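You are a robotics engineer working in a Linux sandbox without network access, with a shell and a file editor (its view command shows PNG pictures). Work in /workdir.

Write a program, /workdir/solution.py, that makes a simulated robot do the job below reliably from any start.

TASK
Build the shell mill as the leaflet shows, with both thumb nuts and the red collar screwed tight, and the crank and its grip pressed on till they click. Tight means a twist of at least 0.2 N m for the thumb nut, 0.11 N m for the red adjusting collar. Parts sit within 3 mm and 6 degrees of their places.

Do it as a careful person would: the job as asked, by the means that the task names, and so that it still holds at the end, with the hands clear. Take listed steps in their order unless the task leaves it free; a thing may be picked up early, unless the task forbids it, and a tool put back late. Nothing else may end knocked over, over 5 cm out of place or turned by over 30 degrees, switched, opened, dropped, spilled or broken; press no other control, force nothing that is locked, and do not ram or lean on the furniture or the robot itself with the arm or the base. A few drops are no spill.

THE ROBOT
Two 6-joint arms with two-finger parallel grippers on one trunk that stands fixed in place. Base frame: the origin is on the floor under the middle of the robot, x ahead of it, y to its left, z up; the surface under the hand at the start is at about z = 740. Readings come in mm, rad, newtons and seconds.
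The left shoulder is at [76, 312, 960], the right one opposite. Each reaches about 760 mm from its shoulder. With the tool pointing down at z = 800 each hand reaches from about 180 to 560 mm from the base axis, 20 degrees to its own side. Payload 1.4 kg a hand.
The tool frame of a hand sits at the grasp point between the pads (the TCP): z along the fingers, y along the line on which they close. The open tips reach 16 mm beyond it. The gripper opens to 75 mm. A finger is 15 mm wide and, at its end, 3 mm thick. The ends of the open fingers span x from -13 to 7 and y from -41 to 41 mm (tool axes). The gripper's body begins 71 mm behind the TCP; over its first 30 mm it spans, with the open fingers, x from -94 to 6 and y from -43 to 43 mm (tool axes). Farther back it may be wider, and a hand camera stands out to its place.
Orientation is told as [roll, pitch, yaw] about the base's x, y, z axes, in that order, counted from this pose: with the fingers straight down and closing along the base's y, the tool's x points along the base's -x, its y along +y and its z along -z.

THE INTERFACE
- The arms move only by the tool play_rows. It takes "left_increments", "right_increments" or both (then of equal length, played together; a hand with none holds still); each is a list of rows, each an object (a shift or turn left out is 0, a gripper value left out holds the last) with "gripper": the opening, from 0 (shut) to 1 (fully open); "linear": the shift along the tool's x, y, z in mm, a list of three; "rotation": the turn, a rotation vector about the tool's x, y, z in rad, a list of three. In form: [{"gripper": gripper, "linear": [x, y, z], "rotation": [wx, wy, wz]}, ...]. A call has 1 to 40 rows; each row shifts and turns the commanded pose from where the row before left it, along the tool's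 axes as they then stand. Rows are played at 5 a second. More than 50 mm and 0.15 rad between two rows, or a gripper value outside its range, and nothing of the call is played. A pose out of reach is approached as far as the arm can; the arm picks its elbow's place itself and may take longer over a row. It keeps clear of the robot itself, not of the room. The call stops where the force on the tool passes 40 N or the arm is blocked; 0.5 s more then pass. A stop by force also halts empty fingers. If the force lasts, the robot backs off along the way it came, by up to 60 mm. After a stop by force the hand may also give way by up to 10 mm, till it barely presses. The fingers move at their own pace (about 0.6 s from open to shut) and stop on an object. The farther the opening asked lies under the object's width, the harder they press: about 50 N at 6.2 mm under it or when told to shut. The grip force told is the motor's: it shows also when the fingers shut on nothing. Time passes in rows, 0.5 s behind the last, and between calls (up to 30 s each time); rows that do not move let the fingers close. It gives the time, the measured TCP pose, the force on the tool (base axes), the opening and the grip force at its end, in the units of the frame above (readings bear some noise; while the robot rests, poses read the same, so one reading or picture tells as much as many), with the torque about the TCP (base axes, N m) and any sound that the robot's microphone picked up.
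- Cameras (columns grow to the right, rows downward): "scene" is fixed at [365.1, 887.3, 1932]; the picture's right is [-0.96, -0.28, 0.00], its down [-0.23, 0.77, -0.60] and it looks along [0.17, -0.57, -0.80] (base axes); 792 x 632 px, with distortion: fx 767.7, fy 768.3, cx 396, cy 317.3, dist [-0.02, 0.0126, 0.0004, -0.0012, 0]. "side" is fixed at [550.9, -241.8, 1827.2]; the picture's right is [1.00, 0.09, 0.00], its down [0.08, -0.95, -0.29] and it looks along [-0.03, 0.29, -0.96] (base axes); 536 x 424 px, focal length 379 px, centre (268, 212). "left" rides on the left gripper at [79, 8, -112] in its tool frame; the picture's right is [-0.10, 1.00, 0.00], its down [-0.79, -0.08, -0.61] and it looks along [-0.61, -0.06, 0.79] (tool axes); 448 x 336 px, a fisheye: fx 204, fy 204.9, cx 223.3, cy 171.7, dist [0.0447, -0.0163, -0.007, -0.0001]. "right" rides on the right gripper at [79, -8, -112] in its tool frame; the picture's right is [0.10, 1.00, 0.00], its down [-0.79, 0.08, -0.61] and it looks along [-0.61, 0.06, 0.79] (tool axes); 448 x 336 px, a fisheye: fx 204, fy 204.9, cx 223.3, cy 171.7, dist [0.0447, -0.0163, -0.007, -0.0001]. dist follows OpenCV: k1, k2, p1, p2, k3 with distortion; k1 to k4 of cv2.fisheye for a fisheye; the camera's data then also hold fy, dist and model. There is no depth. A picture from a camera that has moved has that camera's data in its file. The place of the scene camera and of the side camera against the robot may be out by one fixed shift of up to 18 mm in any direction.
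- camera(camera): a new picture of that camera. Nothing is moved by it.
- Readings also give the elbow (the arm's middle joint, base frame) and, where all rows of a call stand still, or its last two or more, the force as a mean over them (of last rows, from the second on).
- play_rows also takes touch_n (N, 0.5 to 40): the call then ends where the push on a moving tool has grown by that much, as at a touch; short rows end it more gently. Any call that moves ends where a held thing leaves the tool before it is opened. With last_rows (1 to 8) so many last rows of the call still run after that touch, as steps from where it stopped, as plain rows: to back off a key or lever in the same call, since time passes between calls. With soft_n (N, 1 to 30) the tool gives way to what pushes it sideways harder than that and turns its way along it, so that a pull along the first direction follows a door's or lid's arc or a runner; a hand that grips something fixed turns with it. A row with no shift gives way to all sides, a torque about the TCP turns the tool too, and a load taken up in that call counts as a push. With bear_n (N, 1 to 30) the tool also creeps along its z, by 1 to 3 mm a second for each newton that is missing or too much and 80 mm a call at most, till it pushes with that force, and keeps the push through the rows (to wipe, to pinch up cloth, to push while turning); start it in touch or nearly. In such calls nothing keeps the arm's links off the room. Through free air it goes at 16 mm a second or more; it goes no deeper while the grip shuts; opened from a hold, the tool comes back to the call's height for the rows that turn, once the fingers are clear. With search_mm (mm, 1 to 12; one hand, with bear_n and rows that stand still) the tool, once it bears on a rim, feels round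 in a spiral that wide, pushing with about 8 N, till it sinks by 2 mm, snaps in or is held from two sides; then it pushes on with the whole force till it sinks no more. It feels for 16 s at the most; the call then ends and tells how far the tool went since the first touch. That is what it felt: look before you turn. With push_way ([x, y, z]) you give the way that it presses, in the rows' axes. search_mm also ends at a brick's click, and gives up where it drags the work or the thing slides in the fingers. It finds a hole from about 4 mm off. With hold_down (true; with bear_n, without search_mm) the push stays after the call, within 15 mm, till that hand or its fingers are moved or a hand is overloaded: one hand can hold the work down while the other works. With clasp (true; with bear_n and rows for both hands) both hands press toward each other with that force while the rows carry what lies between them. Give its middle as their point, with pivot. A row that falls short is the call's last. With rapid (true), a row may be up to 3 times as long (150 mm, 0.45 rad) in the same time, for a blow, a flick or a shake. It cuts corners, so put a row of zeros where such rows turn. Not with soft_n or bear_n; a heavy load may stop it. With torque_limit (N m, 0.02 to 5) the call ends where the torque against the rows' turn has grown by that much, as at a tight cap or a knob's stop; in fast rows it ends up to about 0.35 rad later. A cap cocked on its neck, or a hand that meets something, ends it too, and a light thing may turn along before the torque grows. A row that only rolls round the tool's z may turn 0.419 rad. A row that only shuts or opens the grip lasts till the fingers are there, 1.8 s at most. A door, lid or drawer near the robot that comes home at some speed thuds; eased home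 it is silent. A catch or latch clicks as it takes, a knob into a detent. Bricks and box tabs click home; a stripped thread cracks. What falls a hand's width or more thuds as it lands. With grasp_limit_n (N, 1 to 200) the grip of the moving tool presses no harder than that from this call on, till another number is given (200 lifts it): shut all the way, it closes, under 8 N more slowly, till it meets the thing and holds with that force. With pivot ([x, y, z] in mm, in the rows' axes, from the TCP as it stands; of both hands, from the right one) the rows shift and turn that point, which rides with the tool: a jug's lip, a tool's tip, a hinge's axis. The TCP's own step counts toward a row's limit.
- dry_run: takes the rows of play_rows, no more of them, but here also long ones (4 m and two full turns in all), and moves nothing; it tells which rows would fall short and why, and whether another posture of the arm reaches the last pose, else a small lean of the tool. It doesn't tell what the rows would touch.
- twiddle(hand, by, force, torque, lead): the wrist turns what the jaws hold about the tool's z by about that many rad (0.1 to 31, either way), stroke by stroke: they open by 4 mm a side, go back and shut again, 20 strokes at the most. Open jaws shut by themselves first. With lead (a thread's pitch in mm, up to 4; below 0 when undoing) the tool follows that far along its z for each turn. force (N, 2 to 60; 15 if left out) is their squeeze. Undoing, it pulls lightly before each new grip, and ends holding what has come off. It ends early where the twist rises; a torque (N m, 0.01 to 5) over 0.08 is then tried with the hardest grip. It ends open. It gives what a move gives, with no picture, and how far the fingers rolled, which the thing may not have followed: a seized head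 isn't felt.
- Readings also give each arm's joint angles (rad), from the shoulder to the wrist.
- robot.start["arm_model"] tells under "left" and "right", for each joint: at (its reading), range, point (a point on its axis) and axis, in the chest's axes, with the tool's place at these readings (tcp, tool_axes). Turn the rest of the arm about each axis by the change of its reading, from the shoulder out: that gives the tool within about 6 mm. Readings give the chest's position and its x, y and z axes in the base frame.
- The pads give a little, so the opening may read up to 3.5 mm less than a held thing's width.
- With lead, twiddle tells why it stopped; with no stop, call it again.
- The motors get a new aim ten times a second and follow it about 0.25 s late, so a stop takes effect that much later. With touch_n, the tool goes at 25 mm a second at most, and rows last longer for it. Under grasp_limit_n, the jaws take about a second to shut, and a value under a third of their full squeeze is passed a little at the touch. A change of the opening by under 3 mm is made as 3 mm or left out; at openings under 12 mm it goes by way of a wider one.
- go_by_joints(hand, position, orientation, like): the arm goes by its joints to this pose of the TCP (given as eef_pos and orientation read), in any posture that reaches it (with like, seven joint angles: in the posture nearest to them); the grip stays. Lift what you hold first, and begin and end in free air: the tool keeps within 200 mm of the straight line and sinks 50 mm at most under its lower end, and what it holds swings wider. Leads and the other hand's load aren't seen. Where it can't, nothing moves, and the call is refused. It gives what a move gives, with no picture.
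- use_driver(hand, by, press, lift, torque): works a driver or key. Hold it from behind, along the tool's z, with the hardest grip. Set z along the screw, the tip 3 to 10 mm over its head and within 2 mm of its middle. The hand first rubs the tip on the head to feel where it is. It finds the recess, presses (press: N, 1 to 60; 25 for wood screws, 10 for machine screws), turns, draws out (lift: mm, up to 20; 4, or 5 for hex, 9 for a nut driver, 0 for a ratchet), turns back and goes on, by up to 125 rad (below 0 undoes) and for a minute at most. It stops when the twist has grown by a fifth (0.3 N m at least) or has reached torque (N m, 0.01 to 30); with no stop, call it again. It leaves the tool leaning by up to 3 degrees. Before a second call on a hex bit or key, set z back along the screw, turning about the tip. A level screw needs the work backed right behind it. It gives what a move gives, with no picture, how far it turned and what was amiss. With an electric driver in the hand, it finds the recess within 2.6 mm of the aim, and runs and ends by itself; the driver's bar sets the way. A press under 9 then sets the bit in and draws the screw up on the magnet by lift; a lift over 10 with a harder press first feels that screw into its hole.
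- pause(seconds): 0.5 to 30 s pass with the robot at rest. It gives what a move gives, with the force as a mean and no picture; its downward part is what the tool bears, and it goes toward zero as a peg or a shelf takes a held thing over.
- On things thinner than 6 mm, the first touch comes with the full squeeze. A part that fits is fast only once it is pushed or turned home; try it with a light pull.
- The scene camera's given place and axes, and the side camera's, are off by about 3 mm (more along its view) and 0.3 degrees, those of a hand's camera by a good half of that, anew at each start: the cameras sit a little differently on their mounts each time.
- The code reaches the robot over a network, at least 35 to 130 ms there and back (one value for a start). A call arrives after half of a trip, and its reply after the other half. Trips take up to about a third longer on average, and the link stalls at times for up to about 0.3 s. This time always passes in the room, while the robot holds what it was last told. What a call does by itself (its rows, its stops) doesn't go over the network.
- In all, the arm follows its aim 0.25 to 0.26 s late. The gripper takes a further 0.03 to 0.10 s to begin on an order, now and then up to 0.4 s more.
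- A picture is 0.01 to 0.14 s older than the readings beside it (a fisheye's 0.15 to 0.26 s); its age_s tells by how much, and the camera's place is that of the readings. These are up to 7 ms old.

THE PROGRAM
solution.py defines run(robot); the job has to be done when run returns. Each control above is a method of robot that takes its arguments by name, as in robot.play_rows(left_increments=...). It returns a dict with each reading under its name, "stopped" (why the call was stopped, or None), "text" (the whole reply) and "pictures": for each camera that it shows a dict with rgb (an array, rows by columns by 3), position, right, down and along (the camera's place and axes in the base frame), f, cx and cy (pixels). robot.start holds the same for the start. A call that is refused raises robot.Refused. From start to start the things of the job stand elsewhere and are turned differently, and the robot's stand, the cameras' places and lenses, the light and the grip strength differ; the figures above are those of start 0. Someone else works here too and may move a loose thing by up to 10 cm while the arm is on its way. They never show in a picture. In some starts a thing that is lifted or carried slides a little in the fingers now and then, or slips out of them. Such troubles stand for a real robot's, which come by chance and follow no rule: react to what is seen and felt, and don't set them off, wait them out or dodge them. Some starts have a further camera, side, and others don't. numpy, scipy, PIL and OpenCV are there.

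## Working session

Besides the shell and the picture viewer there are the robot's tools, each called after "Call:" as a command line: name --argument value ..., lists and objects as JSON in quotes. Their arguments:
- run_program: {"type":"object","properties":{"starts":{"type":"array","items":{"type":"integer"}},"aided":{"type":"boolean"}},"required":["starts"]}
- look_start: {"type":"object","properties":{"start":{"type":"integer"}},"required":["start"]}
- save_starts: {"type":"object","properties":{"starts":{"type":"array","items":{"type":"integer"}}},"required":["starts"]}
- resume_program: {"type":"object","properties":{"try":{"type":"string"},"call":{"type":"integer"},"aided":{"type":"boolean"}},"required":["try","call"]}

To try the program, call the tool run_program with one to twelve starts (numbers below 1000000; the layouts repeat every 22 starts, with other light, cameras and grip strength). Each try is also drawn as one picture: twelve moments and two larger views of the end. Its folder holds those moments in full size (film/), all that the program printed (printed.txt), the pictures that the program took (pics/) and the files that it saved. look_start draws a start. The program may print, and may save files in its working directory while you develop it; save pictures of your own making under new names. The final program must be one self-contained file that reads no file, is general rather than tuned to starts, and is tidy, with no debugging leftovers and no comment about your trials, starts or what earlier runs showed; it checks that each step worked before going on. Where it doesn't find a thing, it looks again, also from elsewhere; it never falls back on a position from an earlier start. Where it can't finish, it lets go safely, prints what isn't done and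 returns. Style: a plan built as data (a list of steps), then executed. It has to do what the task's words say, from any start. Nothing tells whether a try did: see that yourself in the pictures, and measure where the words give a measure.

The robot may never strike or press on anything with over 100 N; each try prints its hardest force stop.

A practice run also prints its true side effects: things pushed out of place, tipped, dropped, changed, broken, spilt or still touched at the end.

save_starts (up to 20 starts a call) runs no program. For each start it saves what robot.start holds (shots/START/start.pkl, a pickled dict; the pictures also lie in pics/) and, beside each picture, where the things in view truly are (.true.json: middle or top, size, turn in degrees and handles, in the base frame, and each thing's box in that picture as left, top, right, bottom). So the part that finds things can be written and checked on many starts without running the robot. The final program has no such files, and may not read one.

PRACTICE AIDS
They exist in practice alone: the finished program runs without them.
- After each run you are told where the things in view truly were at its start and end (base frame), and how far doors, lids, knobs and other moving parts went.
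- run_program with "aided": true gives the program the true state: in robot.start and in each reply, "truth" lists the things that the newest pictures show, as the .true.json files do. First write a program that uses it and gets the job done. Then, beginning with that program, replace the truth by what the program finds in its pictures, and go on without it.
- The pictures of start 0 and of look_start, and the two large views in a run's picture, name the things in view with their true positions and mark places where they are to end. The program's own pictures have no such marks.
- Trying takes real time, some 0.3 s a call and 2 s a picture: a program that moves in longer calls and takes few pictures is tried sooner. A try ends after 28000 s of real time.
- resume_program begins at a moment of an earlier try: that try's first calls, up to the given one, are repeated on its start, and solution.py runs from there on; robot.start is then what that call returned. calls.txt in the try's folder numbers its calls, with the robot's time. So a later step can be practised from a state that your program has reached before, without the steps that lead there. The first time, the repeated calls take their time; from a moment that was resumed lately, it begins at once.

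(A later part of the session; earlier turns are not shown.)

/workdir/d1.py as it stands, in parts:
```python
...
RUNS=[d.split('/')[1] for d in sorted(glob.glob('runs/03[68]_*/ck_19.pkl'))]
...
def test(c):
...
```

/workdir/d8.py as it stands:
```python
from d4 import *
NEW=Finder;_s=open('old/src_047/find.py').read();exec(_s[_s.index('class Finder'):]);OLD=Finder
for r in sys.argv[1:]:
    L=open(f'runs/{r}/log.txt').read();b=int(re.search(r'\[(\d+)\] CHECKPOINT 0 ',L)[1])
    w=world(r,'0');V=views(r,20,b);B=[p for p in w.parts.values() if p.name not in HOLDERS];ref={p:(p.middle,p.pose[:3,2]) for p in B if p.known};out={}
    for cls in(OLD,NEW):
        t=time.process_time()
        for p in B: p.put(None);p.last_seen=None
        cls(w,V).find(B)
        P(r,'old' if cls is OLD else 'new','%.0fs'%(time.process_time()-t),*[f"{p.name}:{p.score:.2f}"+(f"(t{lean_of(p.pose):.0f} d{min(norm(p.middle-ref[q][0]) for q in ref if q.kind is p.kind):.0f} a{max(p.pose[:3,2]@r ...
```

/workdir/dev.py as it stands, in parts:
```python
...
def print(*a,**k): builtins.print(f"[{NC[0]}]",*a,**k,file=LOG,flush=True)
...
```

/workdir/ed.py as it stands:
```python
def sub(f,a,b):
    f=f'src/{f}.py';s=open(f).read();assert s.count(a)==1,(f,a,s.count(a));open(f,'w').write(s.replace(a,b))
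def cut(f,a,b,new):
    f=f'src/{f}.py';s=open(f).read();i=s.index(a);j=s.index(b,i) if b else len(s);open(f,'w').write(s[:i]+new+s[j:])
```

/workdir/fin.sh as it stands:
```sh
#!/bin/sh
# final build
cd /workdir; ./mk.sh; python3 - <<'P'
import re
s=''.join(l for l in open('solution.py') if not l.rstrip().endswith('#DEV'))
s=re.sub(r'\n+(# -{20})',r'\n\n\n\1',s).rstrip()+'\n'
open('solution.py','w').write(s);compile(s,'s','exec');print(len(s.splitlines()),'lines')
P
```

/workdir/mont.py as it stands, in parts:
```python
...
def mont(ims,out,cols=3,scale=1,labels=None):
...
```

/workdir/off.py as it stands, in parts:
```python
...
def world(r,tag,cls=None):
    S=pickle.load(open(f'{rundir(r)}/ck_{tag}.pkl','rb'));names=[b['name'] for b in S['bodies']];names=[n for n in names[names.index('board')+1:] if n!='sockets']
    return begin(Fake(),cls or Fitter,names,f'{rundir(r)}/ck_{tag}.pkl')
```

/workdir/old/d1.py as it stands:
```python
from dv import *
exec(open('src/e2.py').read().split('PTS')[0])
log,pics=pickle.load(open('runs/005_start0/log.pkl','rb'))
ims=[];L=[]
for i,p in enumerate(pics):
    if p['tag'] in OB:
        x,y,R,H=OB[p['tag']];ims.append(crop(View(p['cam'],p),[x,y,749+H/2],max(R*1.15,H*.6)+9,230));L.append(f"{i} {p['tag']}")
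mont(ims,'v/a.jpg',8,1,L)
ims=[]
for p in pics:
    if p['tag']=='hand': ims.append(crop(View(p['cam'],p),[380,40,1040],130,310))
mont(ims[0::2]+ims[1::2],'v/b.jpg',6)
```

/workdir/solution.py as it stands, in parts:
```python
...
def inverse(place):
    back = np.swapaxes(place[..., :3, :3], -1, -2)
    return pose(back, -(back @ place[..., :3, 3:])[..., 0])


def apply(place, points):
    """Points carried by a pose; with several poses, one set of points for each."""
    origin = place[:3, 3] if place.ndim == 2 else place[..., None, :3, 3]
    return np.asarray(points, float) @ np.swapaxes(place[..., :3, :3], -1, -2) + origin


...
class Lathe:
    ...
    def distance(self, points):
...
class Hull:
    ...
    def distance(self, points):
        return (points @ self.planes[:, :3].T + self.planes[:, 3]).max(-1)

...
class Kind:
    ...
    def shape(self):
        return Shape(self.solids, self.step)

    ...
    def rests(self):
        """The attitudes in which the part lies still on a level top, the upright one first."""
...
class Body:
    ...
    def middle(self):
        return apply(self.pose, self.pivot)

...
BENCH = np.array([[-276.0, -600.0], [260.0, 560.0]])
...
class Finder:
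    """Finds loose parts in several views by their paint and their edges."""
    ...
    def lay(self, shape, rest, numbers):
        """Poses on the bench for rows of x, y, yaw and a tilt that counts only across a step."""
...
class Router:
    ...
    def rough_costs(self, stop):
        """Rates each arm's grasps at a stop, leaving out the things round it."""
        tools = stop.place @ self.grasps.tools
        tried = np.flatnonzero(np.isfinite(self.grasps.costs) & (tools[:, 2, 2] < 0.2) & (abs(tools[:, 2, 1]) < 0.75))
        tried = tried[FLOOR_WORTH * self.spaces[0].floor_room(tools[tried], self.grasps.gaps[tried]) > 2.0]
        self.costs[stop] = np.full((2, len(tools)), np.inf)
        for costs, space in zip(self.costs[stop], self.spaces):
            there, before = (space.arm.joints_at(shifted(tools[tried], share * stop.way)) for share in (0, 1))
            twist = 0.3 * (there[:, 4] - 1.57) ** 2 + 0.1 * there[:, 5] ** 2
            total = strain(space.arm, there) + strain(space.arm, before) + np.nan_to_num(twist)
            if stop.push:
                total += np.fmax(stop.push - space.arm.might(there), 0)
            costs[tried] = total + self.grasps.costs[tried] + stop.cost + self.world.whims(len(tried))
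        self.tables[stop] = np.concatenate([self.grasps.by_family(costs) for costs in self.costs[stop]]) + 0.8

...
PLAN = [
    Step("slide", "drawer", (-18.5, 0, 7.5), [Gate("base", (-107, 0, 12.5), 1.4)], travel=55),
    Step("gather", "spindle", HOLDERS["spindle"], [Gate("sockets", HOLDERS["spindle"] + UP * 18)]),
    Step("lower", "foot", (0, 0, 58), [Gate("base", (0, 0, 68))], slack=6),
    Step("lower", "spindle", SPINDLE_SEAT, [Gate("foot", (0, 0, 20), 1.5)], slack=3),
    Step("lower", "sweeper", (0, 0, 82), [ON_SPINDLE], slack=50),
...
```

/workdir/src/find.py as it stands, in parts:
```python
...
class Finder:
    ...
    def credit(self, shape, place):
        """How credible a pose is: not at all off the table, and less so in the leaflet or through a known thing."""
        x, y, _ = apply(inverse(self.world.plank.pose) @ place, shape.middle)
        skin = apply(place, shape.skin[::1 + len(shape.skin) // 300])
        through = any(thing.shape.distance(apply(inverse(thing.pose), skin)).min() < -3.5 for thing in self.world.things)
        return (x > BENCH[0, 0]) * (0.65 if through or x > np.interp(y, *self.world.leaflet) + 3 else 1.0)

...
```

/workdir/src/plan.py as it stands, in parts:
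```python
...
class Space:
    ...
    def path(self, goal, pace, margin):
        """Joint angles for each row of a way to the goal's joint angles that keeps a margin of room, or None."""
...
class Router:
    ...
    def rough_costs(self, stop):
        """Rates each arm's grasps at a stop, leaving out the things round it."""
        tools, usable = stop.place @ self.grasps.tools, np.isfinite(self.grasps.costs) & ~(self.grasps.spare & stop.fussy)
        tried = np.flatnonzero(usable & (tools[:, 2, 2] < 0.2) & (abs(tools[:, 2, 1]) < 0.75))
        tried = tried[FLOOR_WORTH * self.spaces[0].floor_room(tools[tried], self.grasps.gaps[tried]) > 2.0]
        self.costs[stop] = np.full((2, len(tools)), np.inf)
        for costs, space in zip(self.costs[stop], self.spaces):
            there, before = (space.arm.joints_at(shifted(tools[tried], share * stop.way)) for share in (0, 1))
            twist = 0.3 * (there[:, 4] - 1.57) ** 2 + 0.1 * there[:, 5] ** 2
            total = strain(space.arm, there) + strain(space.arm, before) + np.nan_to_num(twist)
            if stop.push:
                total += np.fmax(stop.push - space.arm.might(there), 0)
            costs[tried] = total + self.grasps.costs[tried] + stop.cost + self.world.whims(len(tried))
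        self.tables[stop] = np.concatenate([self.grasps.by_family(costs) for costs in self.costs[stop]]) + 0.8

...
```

```bash
cd /workdir && ./fin.sh && python3 lint.py; awk 'length>121{print FILENAME": "FNR": "length}' solution.py old/final_b.py; grep -n "DEV\|print(" solution.py; cat > d9.py <<'E'
from d1 import *
rg=np.random.default_rng(int(sys.argv[1]))
for r in RUNS[int(sys.argv[1])::6]:
    for i in (2,12):
        w=world(r,str(i));b=w.parts[PLAN[i].part];F=Finder.__new__(Finder);F.world=w
        pl=F.lay(b.shape,b.kind.rests[-1],np.array([[*b.middle[:2],rg.uniform(0,6.28),0]]))[0];test((r,i,3,pl))
E
timeout 200 python3 d9.py 0 > /tmp/o1 2>&1 & timeout 200 python3 d9.py 1; wait; cat /tmp/o1; diff old/final_b.py solution.py | grep -c '^[<>]'
```

```text
2781 lines
unused local motion {'lens'}
unused local gather {'step'}
attrs never read set()
defs never used {'press', 'screw'}
globals never read set()
solution.py: 1783: 122
2771:            print("Setback:", trouble)
2781:    print("Not done: " + ", ".join(f"{step.skill} ({step.part})" for step in left) if left else "The mill is built.")
036_start24 2 foot lean 90 [-155. -122.   11.] l0>0 2s
036_start24 12 top lean 90 [-106.  280.   12.] l0>0 1s
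036_start37 2 foot lean 90 [-65. 207.  11.] l0>90 l0>0 7s
036_start37 12 top lean 90 [-250.  -24.    3.] l0>0 1s
038_start49 2 foot lean 90 [-217.  199.   11.] l0>69 l0>0 6s
038_start49 12 top lean 90 [-17. 141.  12.] l0>72 l0>0 5s
038_start63 2 foot lean 90 [ 70. 151.  11.] l0>90 l0>69 r0>0 13s
038_start63 12 top lean 90 [-93. 341.  12.] l0>0 1s
036_start23 2 foot lean 90 [-246.  110.    2.] FAIL h=inf 13s
036_start23 12 top lean 90 [ 106. -160.    3.] r1>72 r0>0 6s
036_start36 2 foot lean 90 [103. 160.   2.] FAIL h=inf 12s
036_start36 12 top lean 90 [-42. 155.  12.] l0>0 1s
038_start48 2 foot lean 90 [-95. 388.  11.] l0>0 3s
038_start48 12 top lean 90 [ 74. 158.  12.] l0>72 l0>0 4s
038_start62 2 foot lean 90 [-255.  153.    2.] l0>69 l0>0 4s
038_start62 12 top lean 90 [ 107. -159.    3.] r1>72 r0>0 4s
173
```

```bash
cd /workdir && python3 - <<'E'
from ed import *
sub('plan','''        tools, usable = stop.place @ self.grasps.tools, np.isfinite(self.grasps.costs) & ~(self.grasps.spare & stop.fussy)
''','''        tools = stop.place @ self.grasps.tools
        usable = np.isfinite(self.grasps.costs) & ~(self.grasps.spare & stop.fussy)
''')
sub('find','''        through = any(thing.shape.distance(apply(inverse(thing.pose), skin)).min() < -3.5 for thing in self.world.things)
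        return (x > BENCH[0, 0]) * (0.65 if through or x''','''        gap = min(thing.shape.distance(apply(inverse(thing.pose), skin)).min() for thing in self.world.things)
        return (x > BENCH[0, 0]) * (0.65 if gap < -3.5 or x''')
E
./fin.sh && python3 lint.py; awk 'length>120{print FILENAME": "FNR": "length}' solution.py; grep -n "def things" -A4 solution.py; cp solution.py old/final_c.py; rm -rf old/src_050; cp -r src old/src_050; timeout 100 python3 d8.py 036_start28
```

```text
2782 lines
unused local motion {'lens'}
unused local gather {'step'}
attrs never read set()
defs never used {'screw', 'press'}
globals never read set()
1156:    def things(self):
1157-        return [body for body in (self.mill, self.sockets, *self.parts.values()) if body.known]
1158-
1159-    def surfaces(self, skip):
1160-        """Points all over the known things, leaving out some."""
036_start28 old 18s
036_start28 new 19s
```

Call:
run_program --starts '[3024,3025,3026,3027,3028,3029,3030,3031,3032,3033,3034,3035]'

```text
start 3024: the program ran to its end; ended at 2499 s after 1450 calls; force stops 0; side effects: none; picture: runs/050_start3024/film.png
truly, at the start (base frame, mm): meal drawer middle [500.0, -130.0, 771.0], turned -90.0 degrees; brass foot bush middle [376.0, -12.0, 759.0], turned 48.0 degrees; mill spindle middle [530.0, 195.0, 822.0], turned -90.0 degrees; orange sweeper middle [589.0, -135.0, 755.0], turned -100.0 degrees; cone burr middle [522.0, 506.0, 757.0], turned 34.0 degrees; feed worm middle [545.0, -301.0, 761.0], turned -77.0 degrees; burr housing middle [540.0, 310.0, 765.0], turned -90.0 degrees; ring burr middle [309.0, -242.0, 762.0], turned -167.0 degrees; green hopper middle [442.0, -326.0, 769.0], turned -98.0 degrees;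 finger guard middle [298.0, 380.0, 756.0], turned -23.0 degrees; mill bridge middle [455.0, 310.0, 759.0], turned -90.0 degrees; white top bush middle [338.0, 244.0, 760.0], turned -34.0 degrees; burr brush middle [490.0, 420.0, 794.0], turned -90.0 degrees; thumb nut middle [632.0, 45.0, 747.0], turned 125.0 degrees; thumb nut middle [262.0, 19.0, 751.0], turned -107.0 degrees; red adjusting collar middle [381.0, 460.0, 760.0], turned 76.0 degrees
truly, at the end (base frame, mm): meal drawer middle [484.0, 49.0, 779.0], turned -90.0 degrees; brass foot bush middle [505.0, 50.0, 817.0], turned 66.0 degrees; mill spindle middle [505.0, 49.0, 883.0], turned -114.0 degrees; orange sweeper middle [505.0, 50.0, 837.0], turned -93.0 degrees; cone burr middle [505.0, 50.0, 855.0], turned -70.0 degrees; feed worm middle [505.0, 50.0, 879.0], turned -3.0 degrees; burr housing middle [505.0, 50.0, 833.0], turned -90.0 degrees; ring burr middle [504.0, 50.0, 856.0], turned -112.0 degrees; green hopper middle [505.0, 50.0, 889.0], turned 90.0 degrees; finger guard middle [505.0, 49.0, 899.0], turned -152.0 degrees; mill bridge middle [505.0, 50.0, 919.0], turned -90.0 degrees; white top bush middle [505.0, 49.0, 926.0], turned -54.0 degrees; burr brush middle [432.0, -24.0, 802.0], turned -72.0 degrees; thumb nut middle [505.0, -8.0, 926.0], turned 105.0 degrees; thumb nut middle [505.0, 108.0, 926.0], turned -53.0 degrees; red adjusting collar middle [505.0, 50.0, 932.0], turned 9.0 degrees
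Setback: the crank has swung aside
Setback: the brush isn't to be seen
Setback: the grip doesn't go on
Setback: the grip doesn't go on
The mill is built.

start 3025: the program ran to its end; ended at 2002 s after 1134 calls; force stops 0; side effects: none; picture: runs/050_start3025/film.png
truly, at the start (base frame, mm): meal drawer middle [536.0, -277.0, 771.0], turned -111.0 degrees; brass foot bush middle [601.0, 33.0, 750.0], turned -172.0 degrees; mill spindle middle [530.0, 45.0, 822.0], turned -90.0 degrees; orange sweeper middle [334.0, -212.0, 755.0], turned -4.0 degrees; cone burr middle [262.0, 99.0, 758.0], turned 77.0 degrees; feed worm middle [299.0, -284.0, 761.0], turned -139.0 degrees; burr housing middle [572.0, 320.0, 765.0], turned 77.0 degrees; ring burr middle [273.0, -412.0, 762.0], turned 61.0 degrees; green hopper middle [499.0, -405.0, 769.0], turned 176.0 degrees; finger guard middle [389.0, 140.0, 756.0], turned -67.0 degrees; mill bridge middle [548.0, 135.0, 759.0], turned -137.0 degrees; white top bush middle [444.0, 71.0, 760.0], turned -86.0 degrees; burr brush middle [490.0, 270.0, 794.0], turned -90.0 degrees; thumb nut middle [293.0, 44.0, 756.0], turned 89.0 degrees; thumb nut middle [262.0, -134.0, 751.0], turned -113.0 degrees; red adjusting collar middle [344.0, 315.0, 760.0], turned 40.0 degrees
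truly, at the end (base frame, mm): meal drawer middle [484.0, -99.0, 779.0], turned -90.0 degrees; brass foot bush middle [505.0, -100.0, 817.0], turned -157.0 degrees; mill spindle middle [505.0, -100.0, 883.0], turned -89.0 degrees; orange sweeper middle [505.0, -100.0, 837.0], turned 91.0 degrees; cone burr middle [505.0, -100.0, 855.0], turned -67.0 degrees; feed worm middle [506.0, -100.0, 879.0], turned -77.0 degrees; burr housing middle [505.0, -101.0, 833.0], turned 90.0 degrees; ring burr middle [506.0, -101.0, 856.0], turned 31.0 degrees; green hopper middle [505.0, -99.0, 889.0], turned -90.0 degrees; finger guard middle [505.0, -100.0, 899.0], turned -86.0 degrees; mill bridge middle [506.0, -100.0, 919.0], turned -90.0 degrees; white top bush middle [506.0, -100.0, 926.0], turned -99.0 degrees; burr brush middle [432.0, -175.0, 802.0], turned -91.0 degrees; thumb nut middle [505.0, -42.0, 926.0], turned 44.0 degrees; thumb nut middle [505.0, -158.0, 926.0], turned 107.0 degrees; red adjusting collar middle [506.0, -100.0, 932.0], turned 40.0 degrees
Setback: the hopper has slipped out of the jaws
The mill is built.

start 3026: the program ran to its end; ended at 2561 s after 1055 calls; force stops 0; side effects: none; picture: runs/050_start3026/film.png
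truly, at the start (base frame, mm): meal drawer middle [550.0, -180.0, 771.0], turned -90.0 degrees; brass foot bush middle [344.0, 84.0, 759.0], turned 153.0 degrees; mill spindle middle [580.0, 145.0, 822.0], turned -90.0 degrees; orange sweeper middle [657.0, -174.0, 749.0], turned -94.0 degrees; cone burr middle [454.0, 200.0, 761.0], turned 116.0 degrees; feed worm middle [508.0, -330.0, 761.0], turned 63.0 degrees; burr housing middle [590.0, 260.0, 765.0], turned -90.0 degrees; ring burr middle [349.0, -305.0, 762.0], turned -35.0 degrees; green hopper middle [628.0, -362.0, 769.0], turned -128.0 degrees; finger guard middle [363.0, 278.0, 756.0], turned -121.0 degrees; mill bridge middle [505.0, 260.0, 759.0], turned -90.0 degrees; white top bush middle [400.0, 89.0, 760.0], turned 176.0 degrees; burr brush middle [540.0, 370.0, 794.0], turned -90.0 degrees; thumb nut middle [375.0, 37.0, 756.0], turned 160.0 degrees; thumb nut middle [365.0, 190.0, 756.0], turned 66.0 degrees; red adjusting collar middle [422.0, 422.0, 760.0], turned -135.0 degrees
truly, at the end (base frame, mm): meal drawer middle [533.0, 0.0, 779.0], turned -91.0 degrees; brass foot bush middle [555.0, 0.0, 817.0], turned 105.0 degrees; mill spindle middle [668.0, -9.0, 746.0], turned 21.0 degrees; orange sweeper middle [552.0, 1.0, 833.0], turned -91.0 degrees; cone burr middle [454.0, 200.0, 761.0], turned 116.0 degrees; feed worm middle [508.0, -330.0, 761.0], turned 63.0 degrees; burr housing middle [590.0, 260.0, 765.0], turned -90.0 degrees; ring burr middle [349.0, -305.0, 762.0], turned -35.0 degrees; green hopper middle [628.0, -362.0, 769.0], turned -128.0 degrees; finger guard middle [363.0, 278.0, 756.0], turned -121.0 degrees; mill bridge middle [505.0, 260.0, 759.0], turned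 -90.0 degrees; white top bush middle [400.0, 89.0, 760.0], turned 176.0 degrees; burr brush middle [540.0, 370.0, 794.0], turned -90.0 degrees; thumb nut middle [360.0, -420.0, 756.0], turned 93.0 degrees; thumb nut middle [365.0, 190.0, 756.0], turned 66.0 degrees; red adjusting collar middle [422.0, 422.0, 760.0], turned -135.0 degrees
Setback: the sweeper sticks short of its place
Setback: the sweeper doesn't sit in its place
Setback: the sweeper doesn't sit in its place
Setback: the sweeper doesn't sit in its place
Setback: no grasp brings the sweeper to its place
Setback: no grasp brings the sweeper to its place
Setback: no grasp brings the sweeper to its place
Setback: no grasp brings the sweeper to its place
Setback: no grasp brings the sweeper to its place
Setback: the sweeper has been moved
Setback: the sweeper isn't to be seen
Setback: the jaws didn't close on the sweeper as planned
Not done: lower (sweeper), lower (cone), lower (worm), lower (housing), lower (ring), lower (hopper), lower (guard), lower (bridge), lower (top), screw (left nut), screw (right nut), screw (left nut), screw (collar), press (crank), lower (brush), press (grip)

start 3027: the program ran to its end; ended at 2120 s after 1297 calls; force stops 0; side effects: none; picture: runs/050_start3027/film.png
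truly, at the start (base frame, mm): meal drawer middle [630.0, -186.0, 771.0], turned 5.0 degrees; brass foot bush middle [651.0, 141.0, 750.0], turned 100.0 degrees; mill spindle middle [580.0, 145.0, 822.0], turned -90.0 degrees; orange sweeper middle [348.0, -377.0, 755.0], turned 100.0 degrees; cone burr middle [367.0, 264.0, 761.0], turned -12.0 degrees; feed worm middle [436.0, -435.0, 761.0], turned -15.0 degrees; burr housing middle [590.0, 260.0, 765.0], turned -90.0 degrees; ring burr middle [575.0, -311.0, 762.0], turned 178.0 degrees; green hopper middle [554.0, -451.0, 767.0], turned 5.0 degrees; finger guard middle [361.0, 374.0, 756.0], turned 150.0 degrees; mill bridge middle [505.0, 260.0, 759.0], turned -90.0 degrees; white top bush middle [438.0, 33.0, 760.0], turned 175.0 degrees; burr brush middle [540.0, 370.0, 794.0], turned -90.0 degrees; thumb nut middle [430.0, -30.0, 756.0], turned -46.0 degrees; thumb nut middle [311.0, 73.0, 749.0], turned -70.0 degrees; red adjusting collar middle [481.0, 386.0, 760.0], turned 162.0 degrees
truly, at the end (base frame, mm): meal drawer middle [534.0, 0.0, 779.0], turned -90.0 degrees; brass foot bush middle [555.0, 0.0, 817.0], turned 53.0 degrees; mill spindle middle [555.0, 0.0, 883.0], turned -103.0 degrees; orange sweeper middle [555.0, 0.0, 837.0], turned 91.0 degrees; cone burr middle [555.0, 0.0, 855.0], turned -60.0 degrees; feed worm middle [555.0, -1.0, 879.0], turned 23.0 degrees; burr housing middle [555.0, -1.0, 833.0], turned -90.0 degrees; ring burr middle [555.0, -1.0, 856.0], turned 169.0 degrees; green hopper middle [556.0, 0.0, 889.0], turned 90.0 degrees; finger guard middle [555.0, -1.0, 899.0], turned 149.0 degrees; mill bridge middle [556.0, 0.0, 919.0], turned -90.0 degrees; white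 top bush middle [555.0, 0.0, 926.0], turned -113.0 degrees; burr brush middle [482.0, -74.0, 802.0], turned -91.0 degrees; thumb nut middle [555.0, -58.0, 926.0], turned -161.0 degrees; thumb nut middle [555.0, 58.0, 926.0], turned -68.0 degrees; red adjusting collar middle [556.0, 0.0, 932.0], turned 111.0 degrees
Setback: the foot has been moved
Setback: the top has been moved
The mill is built.

start 3028: the program ran to its end; ended at 1869 s after 1125 calls; force stops 0; side effects: none; picture: runs/050_start3028/film.png
truly, at the start (base frame, mm): meal drawer middle [525.0, -233.0, 771.0], turned -112.0 degrees; brass foot bush middle [602.0, 82.0, 750.0], turned -152.0 degrees; mill spindle middle [530.0, 95.0, 822.0], turned -90.0 degrees; orange sweeper middle [290.0, -279.0, 755.0], turned -55.0 degrees; cone burr middle [455.0, 366.0, 761.0], turned 154.0 degrees; feed worm middle [334.0, -182.0, 761.0], turned 49.0 degrees; burr housing middle [560.0, 202.0, 765.0], turned -83.0 degrees; ring burr middle [376.0, -268.0, 762.0], turned 12.0 degrees; green hopper middle [497.0, -437.0, 769.0], turned -177.0 degrees; finger guard middle [332.0, 293.0, 756.0], turned 29.0 degrees; mill bridge middle [354.0, 209.0, 759.0], turned -176.0 degrees; white top bush middle [463.0, 105.0, 760.0], turned 3.0 degrees; burr brush middle [490.0, 320.0, 794.0], turned -90.0 degrees; thumb nut middle [327.0, 99.0, 756.0], turned -163.0 degrees; thumb nut middle [646.0, -105.0, 747.0], turned 140.0 degrees; red adjusting collar middle [554.0, 381.0, 760.0], turned -79.0 degrees
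truly, at the end (base frame, mm): meal drawer middle [484.0, -50.0, 779.0], turned -90.0 degrees; brass foot bush middle [505.0, -50.0, 817.0], turned -71.0 degrees; mill spindle middle [505.0, -50.0, 883.0], turned -106.0 degrees; orange sweeper middle [505.0, -50.0, 837.0], turned 84.0 degrees; cone burr middle [505.0, -50.0, 855.0], turned 145.0 degrees; feed worm middle [505.0, -50.0, 879.0], turned 102.0 degrees; burr housing middle [505.0, -50.0, 833.0], turned -90.0 degrees; ring burr middle [505.0, -50.0, 856.0], turned 50.0 degrees; green hopper middle [505.0, -50.0, 889.0], turned -90.0 degrees; finger guard middle [505.0, -50.0, 899.0], turned 29.0 degrees; mill bridge middle [505.0, -50.0, 919.0], turned 90.0 degrees; white top bush middle [505.0, -50.0, 926.0], turned -27.0 degrees; burr brush middle [432.0, -124.0, 802.0], turned -90.0 degrees; thumb nut middle [505.0, 8.0, 926.0], turned 161.0 degrees; thumb nut middle [505.0, -108.0, 926.0], turned 66.0 degrees; red adjusting collar middle [505.0, -50.0, 932.0], turned -102.0 degrees
The mill is built.

start 3029: the program ran to its end; ended at 2350 s after 1463 calls; force stops 0; side effects: none; picture: runs/050_start3029/film.png
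truly, at the start (base frame, mm): meal drawer middle [550.0, -230.0, 771.0], turned -90.0 degrees; brass foot bush middle [395.0, -99.0, 759.0], turned 163.0 degrees; mill spindle middle [580.0, 95.0, 822.0], turned -90.0 degrees; orange sweeper middle [651.0, -301.0, 752.0], turned 6.0 degrees; cone burr middle [476.0, 389.0, 761.0], turned 26.0 degrees; feed worm middle [415.0, -180.0, 761.0], turned 138.0 degrees; burr housing middle [558.0, 209.0, 765.0], turned 83.0 degrees; ring burr middle [459.0, -391.0, 762.0], turned 4.0 degrees; green hopper middle [580.0, -499.0, 767.0], turned 169.0 degrees; finger guard middle [571.0, 374.0, 756.0], turned 94.0 degrees; mill bridge middle [356.0, 271.0, 759.0], turned 52.0 degrees; white top bush middle [305.0, -74.0, 751.0], turned -176.0 degrees; burr brush middle [540.0, 320.0, 794.0], turned -90.0 degrees; thumb nut middle [478.0, 88.0, 756.0], turned -142.0 degrees; thumb nut middle [330.0, 14.0, 756.0], turned 85.0 degrees; red adjusting collar middle [470.0, 255.0, 760.0], turned -13.0 degrees
truly, at the end (base frame, mm): meal drawer middle [534.0, -50.0, 779.0], turned -90.0 degrees; brass foot bush middle [555.0, -50.0, 817.0], turned -146.0 degrees; mill spindle middle [555.0, -50.0, 883.0], turned -70.0 degrees; orange sweeper middle [555.0, -50.0, 837.0], turned 87.0 degrees; cone burr middle [555.0, -50.0, 855.0], turned 20.0 degrees; feed worm middle [555.0, -50.0, 879.0], turned 141.0 degrees; burr housing middle [554.0, -50.0, 833.0], turned 90.0 degrees; ring burr middle [554.0, -49.0, 856.0], turned 20.0 degrees; green hopper middle [555.0, -51.0, 889.0], turned 90.0 degrees; finger guard middle [555.0, -50.0, 899.0], turned 88.0 degrees; mill bridge middle [555.0, -50.0, 919.0], turned 90.0 degrees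; white top bush middle [555.0, -50.0, 926.0], turned -173.0 degrees; burr brush middle [481.0, -125.0, 802.0], turned -90.0 degrees; thumb nut middle [555.0, 8.0, 926.0], turned -134.0 degrees; thumb nut middle [555.0, -108.0, 926.0], turned -53.0 degrees; red adjusting collar middle [555.0, -50.0, 932.0], turned -43.0 degrees
Setback: the spindle sticks short of its place
Setback: the spindle sticks short of its place
Setback: the spindle sticks short of its place
Setback: the spindle sticks short of its place
Setback: the right hand can't reach that far
The mill is built.

start 3030: the program ran to its end; ended at 1825 s after 1135 calls; force stops 0; side effects: none; picture: runs/050_start3030/film.png
truly, at the start (base frame, mm): meal drawer middle [575.0, -224.0, 771.0], turned -4.0 degrees; brass foot bush middle [567.0, 89.0, 759.0], turned 43.0 degrees; mill spindle middle [530.0, 95.0, 822.0], turned -90.0 degrees; orange sweeper middle [301.0, -322.0, 755.0], turned 94.0 degrees; cone burr middle [460.0, 197.0, 761.0], turned -138.0 degrees; feed worm middle [437.0, -346.0, 761.0], turned -136.0 degrees; burr housing middle [540.0, 210.0, 765.0], turned -90.0 degrees; ring burr middle [305.0, -425.0, 762.0], turned -174.0 degrees; green hopper middle [544.0, -407.0, 769.0], turned 135.0 degrees; finger guard middle [329.0, 234.0, 756.0], turned 10.0 degrees; mill bridge middle [429.0, 386.0, 759.0], turned -18.0 degrees; white top bush middle [467.0, 95.0, 760.0], turned 59.0 degrees; burr brush middle [490.0, 320.0, 794.0], turned -90.0 degrees; thumb nut middle [368.0, 23.0, 756.0], turned 54.0 degrees; thumb nut middle [256.0, 10.0, 753.0], turned -86.0 degrees; red adjusting collar middle [571.0, 323.0, 760.0], turned 41.0 degrees
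truly, at the end (base frame, mm): meal drawer middle [484.0, -49.0, 779.0], turned -90.0 degrees; brass foot bush middle [505.0, -50.0, 817.0], turned -98.0 degrees; mill spindle middle [505.0, -51.0, 883.0], turned -101.0 degrees; orange sweeper middle [506.0, -50.0, 837.0], turned 91.0 degrees; cone burr middle [505.0, -50.0, 855.0], turned 167.0 degrees; feed worm middle [505.0, -51.0, 879.0], turned -115.0 degrees; burr housing middle [506.0, -50.0, 833.0], turned -90.0 degrees; ring burr middle [506.0, -49.0, 856.0], turned 153.0 degrees; green hopper middle [506.0, -50.0, 889.0], turned -90.0 degrees; finger guard middle [505.0, -51.0, 899.0], turned -34.0 degrees; mill bridge middle [506.0, -50.0, 919.0], turned -90.0 degrees; white top bush middle [505.0, -51.0, 926.0], turned 35.0 degrees; burr brush middle [433.0, -124.0, 802.0], turned -91.0 degrees; thumb nut middle [505.0, 8.0, 926.0], turned 18.0 degrees; thumb nut middle [505.0, -108.0, 926.0], turned 120.0 degrees; red adjusting collar middle [506.0, -50.0, 932.0], turned -67.0 degrees
The mill is built.

start 3031: the program ran to its end; ended at 1856 s after 1132 calls; force stops 0; side effects: none; picture: runs/050_start3031/film.png
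truly, at the start (base frame, mm): meal drawer middle [550.0, -280.0, 771.0], turned -90.0 degrees; brass foot bush middle [498.0, 16.0, 759.0], turned 163.0 degrees; mill spindle middle [580.0, 45.0, 822.0], turned -90.0 degrees; orange sweeper middle [460.0, -366.0, 755.0], turned 20.0 degrees; cone burr middle [355.0, 197.0, 761.0], turned 177.0 degrees; feed worm middle [522.0, -443.0, 761.0], turned -61.0 degrees; burr housing middle [370.0, 305.0, 765.0], turned 116.0 degrees; ring burr middle [344.0, -248.0, 762.0], turned 117.0 degrees; green hopper middle [367.0, -449.0, 769.0], turned -87.0 degrees; finger guard middle [617.0, 296.0, 756.0], turned -165.0 degrees; mill bridge middle [508.0, 349.0, 757.0], turned -141.0 degrees; white top bush middle [337.0, 9.0, 760.0], turned 90.0 degrees; burr brush middle [540.0, 270.0, 794.0], turned -90.0 degrees; thumb nut middle [311.0, 90.0, 751.0], turned -177.0 degrees; thumb nut middle [424.0, 48.0, 756.0], turned 99.0 degrees; red adjusting collar middle [427.0, 112.0, 760.0], turned 63.0 degrees
truly, at the end (base frame, mm): meal drawer middle [534.0, -100.0, 779.0], turned -90.0 degrees; brass foot bush middle [555.0, -100.0, 817.0], turned -150.0 degrees; mill spindle middle [555.0, -101.0, 883.0], turned -90.0 degrees; orange sweeper middle [555.0, -100.0, 837.0], turned 89.0 degrees; cone burr middle [555.0, -101.0, 855.0], turned 134.0 degrees; feed worm middle [555.0, -101.0, 879.0], turned -13.0 degrees; burr housing middle [556.0, -101.0, 833.0], turned 90.0 degrees; ring burr middle [556.0, -100.0, 856.0], turned 47.0 degrees; green hopper middle [554.0, -100.0, 889.0], turned 90.0 degrees; finger guard middle [555.0, -101.0, 899.0], turned -150.0 degrees; mill bridge middle [555.0, -100.0, 919.0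], turned 90.0 degrees; white top bush middle [555.0, -101.0, 926.0], turned 34.0 degrees; burr brush middle [483.0, -175.0, 802.0], turned -60.0 degrees; thumb nut middle [555.0, -42.0, 926.0], turned 1.0 degrees; thumb nut middle [555.0, -158.0, 926.0], turned 20.0 degrees; red adjusting collar middle [555.0, -100.0, 932.0], turned 65.0 degrees
Setback: the bridge has been moved
The mill is built.

start 3032: the program ran to its end; ended at 2167 s after 1369 calls; force stops 0; side effects: none; picture: runs/050_start3032/film.png
truly, at the start (base frame, mm): meal drawer middle [589.0, -192.0, 771.0], turned 94.0 degrees; brass foot bush middle [301.0, 152.0, 750.0], turned -96.0 degrees; mill spindle middle [580.0, 145.0, 822.0], turned -90.0 degrees; orange sweeper middle [359.0, -268.0, 755.0], turned 17.0 degrees; cone burr middle [451.0, 434.0, 761.0], turned -151.0 degrees; feed worm middle [306.0, -263.0, 752.0], turned 173.0 degrees; burr housing middle [615.0, 333.0, 765.0], turned 110.0 degrees; ring burr middle [364.0, -398.0, 762.0], turned 156.0 degrees; green hopper middle [528.0, -406.0, 769.0], turned -65.0 degrees; finger guard middle [338.0, 245.0, 756.0], turned -108.0 degrees; mill bridge middle [505.0, 260.0, 759.0], turned -90.0 degrees; white top bush middle [668.0, 3.0, 751.0], turned 67.0 degrees; burr brush middle [540.0, 370.0, 794.0], turned -90.0 degrees; thumb nut middle [357.0, -37.0, 756.0], turned 111.0 degrees; thumb nut middle [410.0, -17.0, 756.0], turned -41.0 degrees; red adjusting collar middle [604.0, 208.0, 760.0], turned -88.0 degrees
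truly, at the end (base frame, mm): meal drawer middle [534.0, 0.0, 779.0], turned -90.0 degrees; brass foot bush middle [555.0, 0.0, 817.0], turned 74.0 degrees; mill spindle middle [555.0, -1.0, 883.0], turned -104.0 degrees; orange sweeper middle [555.0, 0.0, 837.0], turned 86.0 degrees; cone burr middle [555.0, 0.0, 855.0], turned 177.0 degrees; feed worm middle [555.0, -1.0, 879.0], turned -166.0 degrees; burr housing middle [555.0, -1.0, 833.0], turned 90.0 degrees; ring burr middle [555.0, -1.0, 856.0], turned 125.0 degrees; green hopper middle [555.0, -1.0, 889.0], turned -91.0 degrees; finger guard middle [555.0, -1.0, 899.0], turned -152.0 degrees; mill bridge middle [555.0, 0.0, 919.0], turned -90.0 degrees; white top bush middle [555.0, -1.0, 926.0], turned 19.0 degrees; burr brush middle [482.0, -74.0, 802.0], turned -98.0 degrees; thumb nut middle [555.0, -59.0, 926.0], turned 13.0 degrees; thumb nut middle [555.0, 57.0, 926.0], turned -16.0 degrees; red adjusting collar middle [555.0, 0.0, 932.0], turned -114.0 degrees
The mill is built.

start 3033: the program ran to its end; ended at 1816 s after 1144 calls; force stops 0; side effects: none; picture: runs/050_start3033/film.png
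truly, at the start (base frame, mm): meal drawer middle [550.0, -180.0, 771.0], turned -90.0 degrees; brass foot bush middle [625.0, 151.0, 759.0], turned 38.0 degrees; mill spindle middle [580.0, 145.0, 822.0], turned -90.0 degrees; orange sweeper middle [448.0, -150.0, 755.0], turned 7.0 degrees; cone burr middle [308.0, 233.0, 757.0], turned -24.0 degrees; feed worm middle [355.0, -424.0, 761.0], turned 11.0 degrees; burr housing middle [622.0, 400.0, 765.0], turned 83.0 degrees; ring burr middle [337.0, -241.0, 762.0], turned 138.0 degrees; green hopper middle [593.0, -301.0, 769.0], turned -172.0 degrees; finger guard middle [358.0, 340.0, 756.0], turned 61.0 degrees; mill bridge middle [479.0, 253.0, 759.0], turned 0.0 degrees; white top bush middle [404.0, 45.0, 760.0], turned -60.0 degrees; burr brush middle [540.0, 370.0, 794.0], turned -90.0 degrees; thumb nut middle [349.0, 159.0, 756.0], turned -159.0 degrees; thumb nut middle [509.0, 130.0, 756.0], turned -101.0 degrees; red adjusting collar middle [409.0, 417.0, 760.0], turned -117.0 degrees
truly, at the end (base frame, mm): meal drawer middle [534.0, 0.0, 779.0], turned -89.0 degrees; brass foot bush middle [555.0, 0.0, 817.0], turned 153.0 degrees; mill spindle middle [556.0, -1.0, 883.0], turned -101.0 degrees; orange sweeper middle [556.0, 0.0, 837.0], turned 91.0 degrees; cone burr middle [555.0, 0.0, 855.0], turned -157.0 degrees; feed worm middle [555.0, -1.0, 879.0], turned 79.0 degrees; burr housing middle [555.0, 0.0, 833.0], turned 90.0 degrees; ring burr middle [555.0, 0.0, 856.0], turned -153.0 degrees; green hopper middle [555.0, 0.0, 889.0], turned -90.0 degrees; finger guard middle [555.0, -1.0, 899.0], turned -28.0 degrees; mill bridge middle [556.0, -1.0, 919.0], turned -90.0 degrees; white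 top bush middle [556.0, -1.0, 926.0], turned -86.0 degrees; burr brush middle [482.0, -75.0, 802.0], turned -90.0 degrees; thumb nut middle [555.0, 58.0, 926.0], turned -173.0 degrees; thumb nut middle [555.0, -58.0, 926.0], turned 172.0 degrees; red adjusting collar middle [556.0, -1.0, 932.0], turned -174.0 degrees
The mill is built.

start 3034: the program ran to its end; ended at 1880 s after 1161 calls; force stops 0; side effects: none; picture: runs/050_start3034/film.png
truly, at the start (base frame, mm): meal drawer middle [306.0, -372.0, 771.0], turned -3.0 degrees; brass foot bush middle [491.0, 202.0, 759.0], turned 28.0 degrees; mill spindle middle [530.0, 195.0, 822.0], turned -90.0 degrees; orange sweeper middle [286.0, -273.0, 755.0], turned -110.0 degrees; cone burr middle [310.0, 355.0, 761.0], turned -89.0 degrees; feed worm middle [554.0, -76.0, 761.0], turned -7.0 degrees; burr housing middle [540.0, 310.0, 765.0], turned -90.0 degrees; ring burr middle [361.0, -208.0, 762.0], turned 102.0 degrees; green hopper middle [495.0, -328.0, 769.0], turned -162.0 degrees; finger guard middle [541.0, 502.0, 754.0], turned -30.0 degrees; mill bridge middle [455.0, 310.0, 759.0], turned -90.0 degrees; white top bush middle [585.0, 208.0, 760.0], turned 100.0 degrees; burr brush middle [490.0, 420.0, 794.0], turned -90.0 degrees; thumb nut middle [367.0, 48.0, 756.0], turned 111.0 degrees; thumb nut middle [261.0, 25.0, 749.0], turned -30.0 degrees; red adjusting collar middle [354.0, 292.0, 760.0], turned 178.0 degrees
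truly, at the end (base frame, mm): meal drawer middle [484.0, 51.0, 779.0], turned -90.0 degrees; brass foot bush middle [505.0, 51.0, 817.0], turned 39.0 degrees; mill spindle middle [505.0, 50.0, 883.0], turned -110.0 degrees; orange sweeper middle [505.0, 50.0, 837.0], turned 89.0 degrees; cone burr middle [504.0, 50.0, 855.0], turned -54.0 degrees; feed worm middle [504.0, 49.0, 879.0], turned -13.0 degrees; burr housing middle [504.0, 50.0, 833.0], turned -90.0 degrees; ring burr middle [504.0, 51.0, 856.0], turned 144.0 degrees; green hopper middle [505.0, 51.0, 889.0], turned -90.0 degrees; finger guard middle [504.0, 49.0, 899.0], turned -91.0 degrees; mill bridge middle [505.0, 50.0, 919.0], turned -90.0 degrees; white top bush middle [505.0, 49.0, 926.0], turned 57.0 degrees; burr brush middle [432.0, -24.0, 802.0], turned -86.0 degrees; thumb nut middle [505.0, 108.0, 926.0], turned 67.0 degrees; thumb nut middle [505.0, -8.0, 926.0], turned -26.0 degrees; red adjusting collar middle [505.0, 50.0, 932.0], turned 133.0 degrees
Setback: the sweeper doesn't go on
Setback: the left nut doesn't sit in its place
The mill is built.

start 3035: the program ran to its end; ended at 2296 s after 1354 calls; force stops 0; side effects: none; picture: runs/050_start3035/film.png
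truly, at the start (base frame, mm): meal drawer middle [615.0, -128.0, 771.0], turned 124.0 degrees; brass foot bush middle [655.0, 46.0, 750.0], turned -91.0 degrees; mill spindle middle [580.0, 195.0, 822.0], turned -90.0 degrees; orange sweeper middle [360.0, -115.0, 755.0], turned -40.0 degrees; cone burr middle [458.0, 248.0, 761.0], turned 92.0 degrees; feed worm middle [400.0, -318.0, 761.0], turned 156.0 degrees; burr housing middle [590.0, 310.0, 765.0], turned -90.0 degrees; ring burr middle [314.0, -262.0, 761.0], turned 51.0 degrees; green hopper middle [599.0, -338.0, 769.0], turned -142.0 degrees; finger guard middle [500.0, 358.0, 756.0], turned 103.0 degrees; mill bridge middle [466.0, 502.0, 757.0], turned 30.0 degrees; white top bush middle [423.0, -9.0, 760.0], turned 74.0 degrees; burr brush middle [540.0, 420.0, 794.0], turned -90.0 degrees; thumb nut middle [402.0, 141.0, 756.0], turned -84.0 degrees; thumb nut middle [326.0, 215.0, 756.0], turned 153.0 degrees; red adjusting collar middle [314.0, 296.0, 758.0], turned 87.0 degrees
truly, at the end (base frame, mm): meal drawer middle [534.0, 49.0, 779.0], turned -90.0 degrees; brass foot bush middle [555.0, 50.0, 817.0], turned -29.0 degrees; mill spindle middle [555.0, 50.0, 883.0], turned -61.0 degrees; orange sweeper middle [555.0, 50.0, 837.0], turned -93.0 degrees; cone burr middle [555.0, 50.0, 855.0], turned 118.0 degrees; feed worm middle [555.0, 50.0, 879.0], turned 149.0 degrees; burr housing middle [555.0, 50.0, 833.0], turned -91.0 degrees; ring burr middle [555.0, 50.0, 856.0], turned 150.0 degrees; green hopper middle [555.0, 50.0, 889.0], turned -90.0 degrees; finger guard middle [555.0, 50.0, 899.0], turned 91.0 degrees; mill bridge middle [555.0, 50.0, 919.0], turned -90.0 degrees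; white top bush middle [555.0, 50.0, 926.0], turned 84.0 degrees; burr brush middle [483.0, -24.0, 802.0], turned -91.0 degrees; thumb nut middle [555.0, 108.0, 926.0], turned -72.0 degrees; thumb nut middle [555.0, -8.0, 926.0], turned 41.0 degrees; red adjusting collar middle [555.0, 50.0, 932.0], turned 15.0 degrees
Setback: no grasp brings the foot to its place
Setback: no grasp brings the foot to its place
Setback: no grasp brings the foot to its place
The mill is built.
```

```bash
cd /workdir; ls runs/050_start3026 runs/050_start3026/film; python3 -c "
from PIL import Image;print(Image.open('runs/050_start3026/film.png').size)"; ls runs/050_start3026/pics | wc -l; cat mont.py
```

```text
runs/050_start3026:
calls.txt
film
film.png
pics
printed.txt
solution.py

runs/050_start3026/film:
00_0s.png
01_42s.png
02_136s.png
03_231s.png
04_357s.png
05_548s.png
06_850s.png
07_1059s.png
08_1316s.png
09_1639s.png
10_2130s.png
11_2561s.png
(1280, 1000)
880
import cv2,sys,numpy as np,glob
def mont(ims,out,cols=3,scale=1,labels=None):
    ims=[cv2.imread(i) if isinstance(i,str) else i for i in ims]
    ims=[cv2.resize(i,None,fx=scale,fy=scale,interpolation=cv2.INTER_CUBIC if scale>1 else cv2.INTER_AREA) for i in ims]
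    h=max(i.shape[0] for i in ims);w=max(i.shape[1] for i in ims)
    cols=min(cols,len(ims))
    M=np.zeros((h*((len(ims)+cols-1)//cols),w*cols,3),np.uint8)
    for k,i in enumerate(ims):
        M[k//cols*h:k//cols*h+i.shape[0],k%cols*w:k%cols*w+i.shape[1]]=i
        if labels: cv2.putText(M,str(labels[k]),(k%cols*w+3,k//cols*h+14),0,.5,(0,255,255),1,cv2.LINE_AA)
    cv2.imwrite(out,M)
if __name__=='__main__':
    f=sys.argv[3:]
    mont(f,'v/a.jpg',int(sys.argv[1]),float(sys.argv[2]),[x.split('/')[-1][:-4] for x in f])
```

View /workdir/runs/050_start3026/film.png

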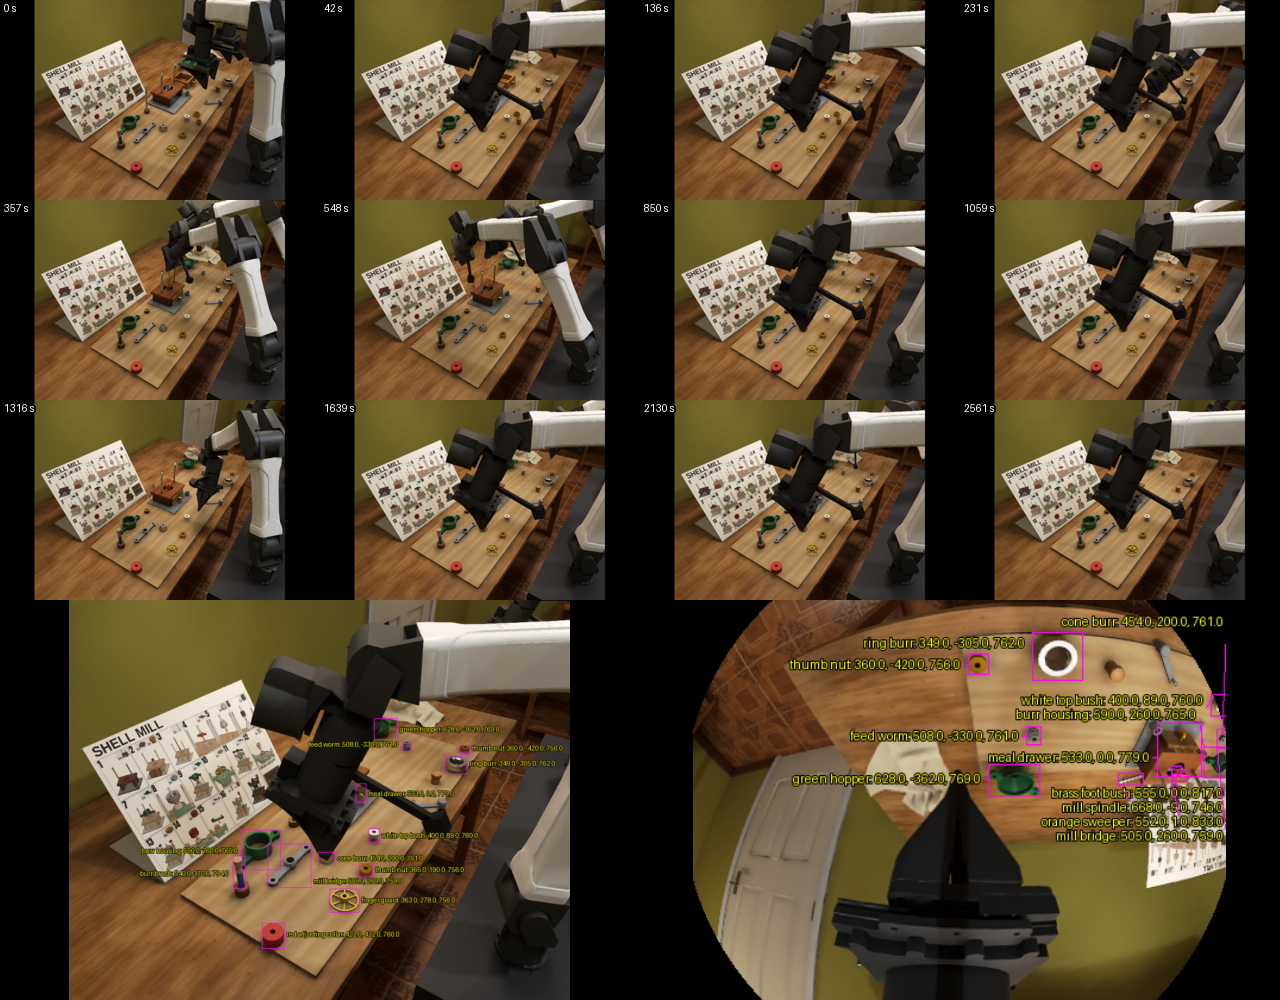

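```bash
cd /workdir && cat > m1.py <<'E'
import sys,glob,os,cv2
from mont import mont
r,a,b=sys.argv[1],float(sys.argv[2]),float(sys.argv[3]);k=int(sys.argv[4]) if len(sys.argv)>4 else 1
C=[(int(l.split()[0]),float(l.split()[1])) for l in open(f'runs/{r}/calls.txt') if l.strip().endswith('camera')]
F=[f for n,f in sorted((int(os.path.basename(f).split('_')[0]),f) for f in glob.glob(f'runs/{r}/pics/*.png')) if n]
S=[(c,f) for c,f in zip(C,F) if a<=c[1]<=b][::k];print(len(C),len(F),len(S))
mont([cv2.imread(f)[::-1,::-1][:,70:380].copy() for c,f in S],'v/a.jpg',6,1,[f"{c[0]} {c[1]:.0f}s {f.split('_')[-1][:-4]}" for c,f in S])
E
python3 m1.py 050_start3026 395 560
```

```text
436 436 30
```

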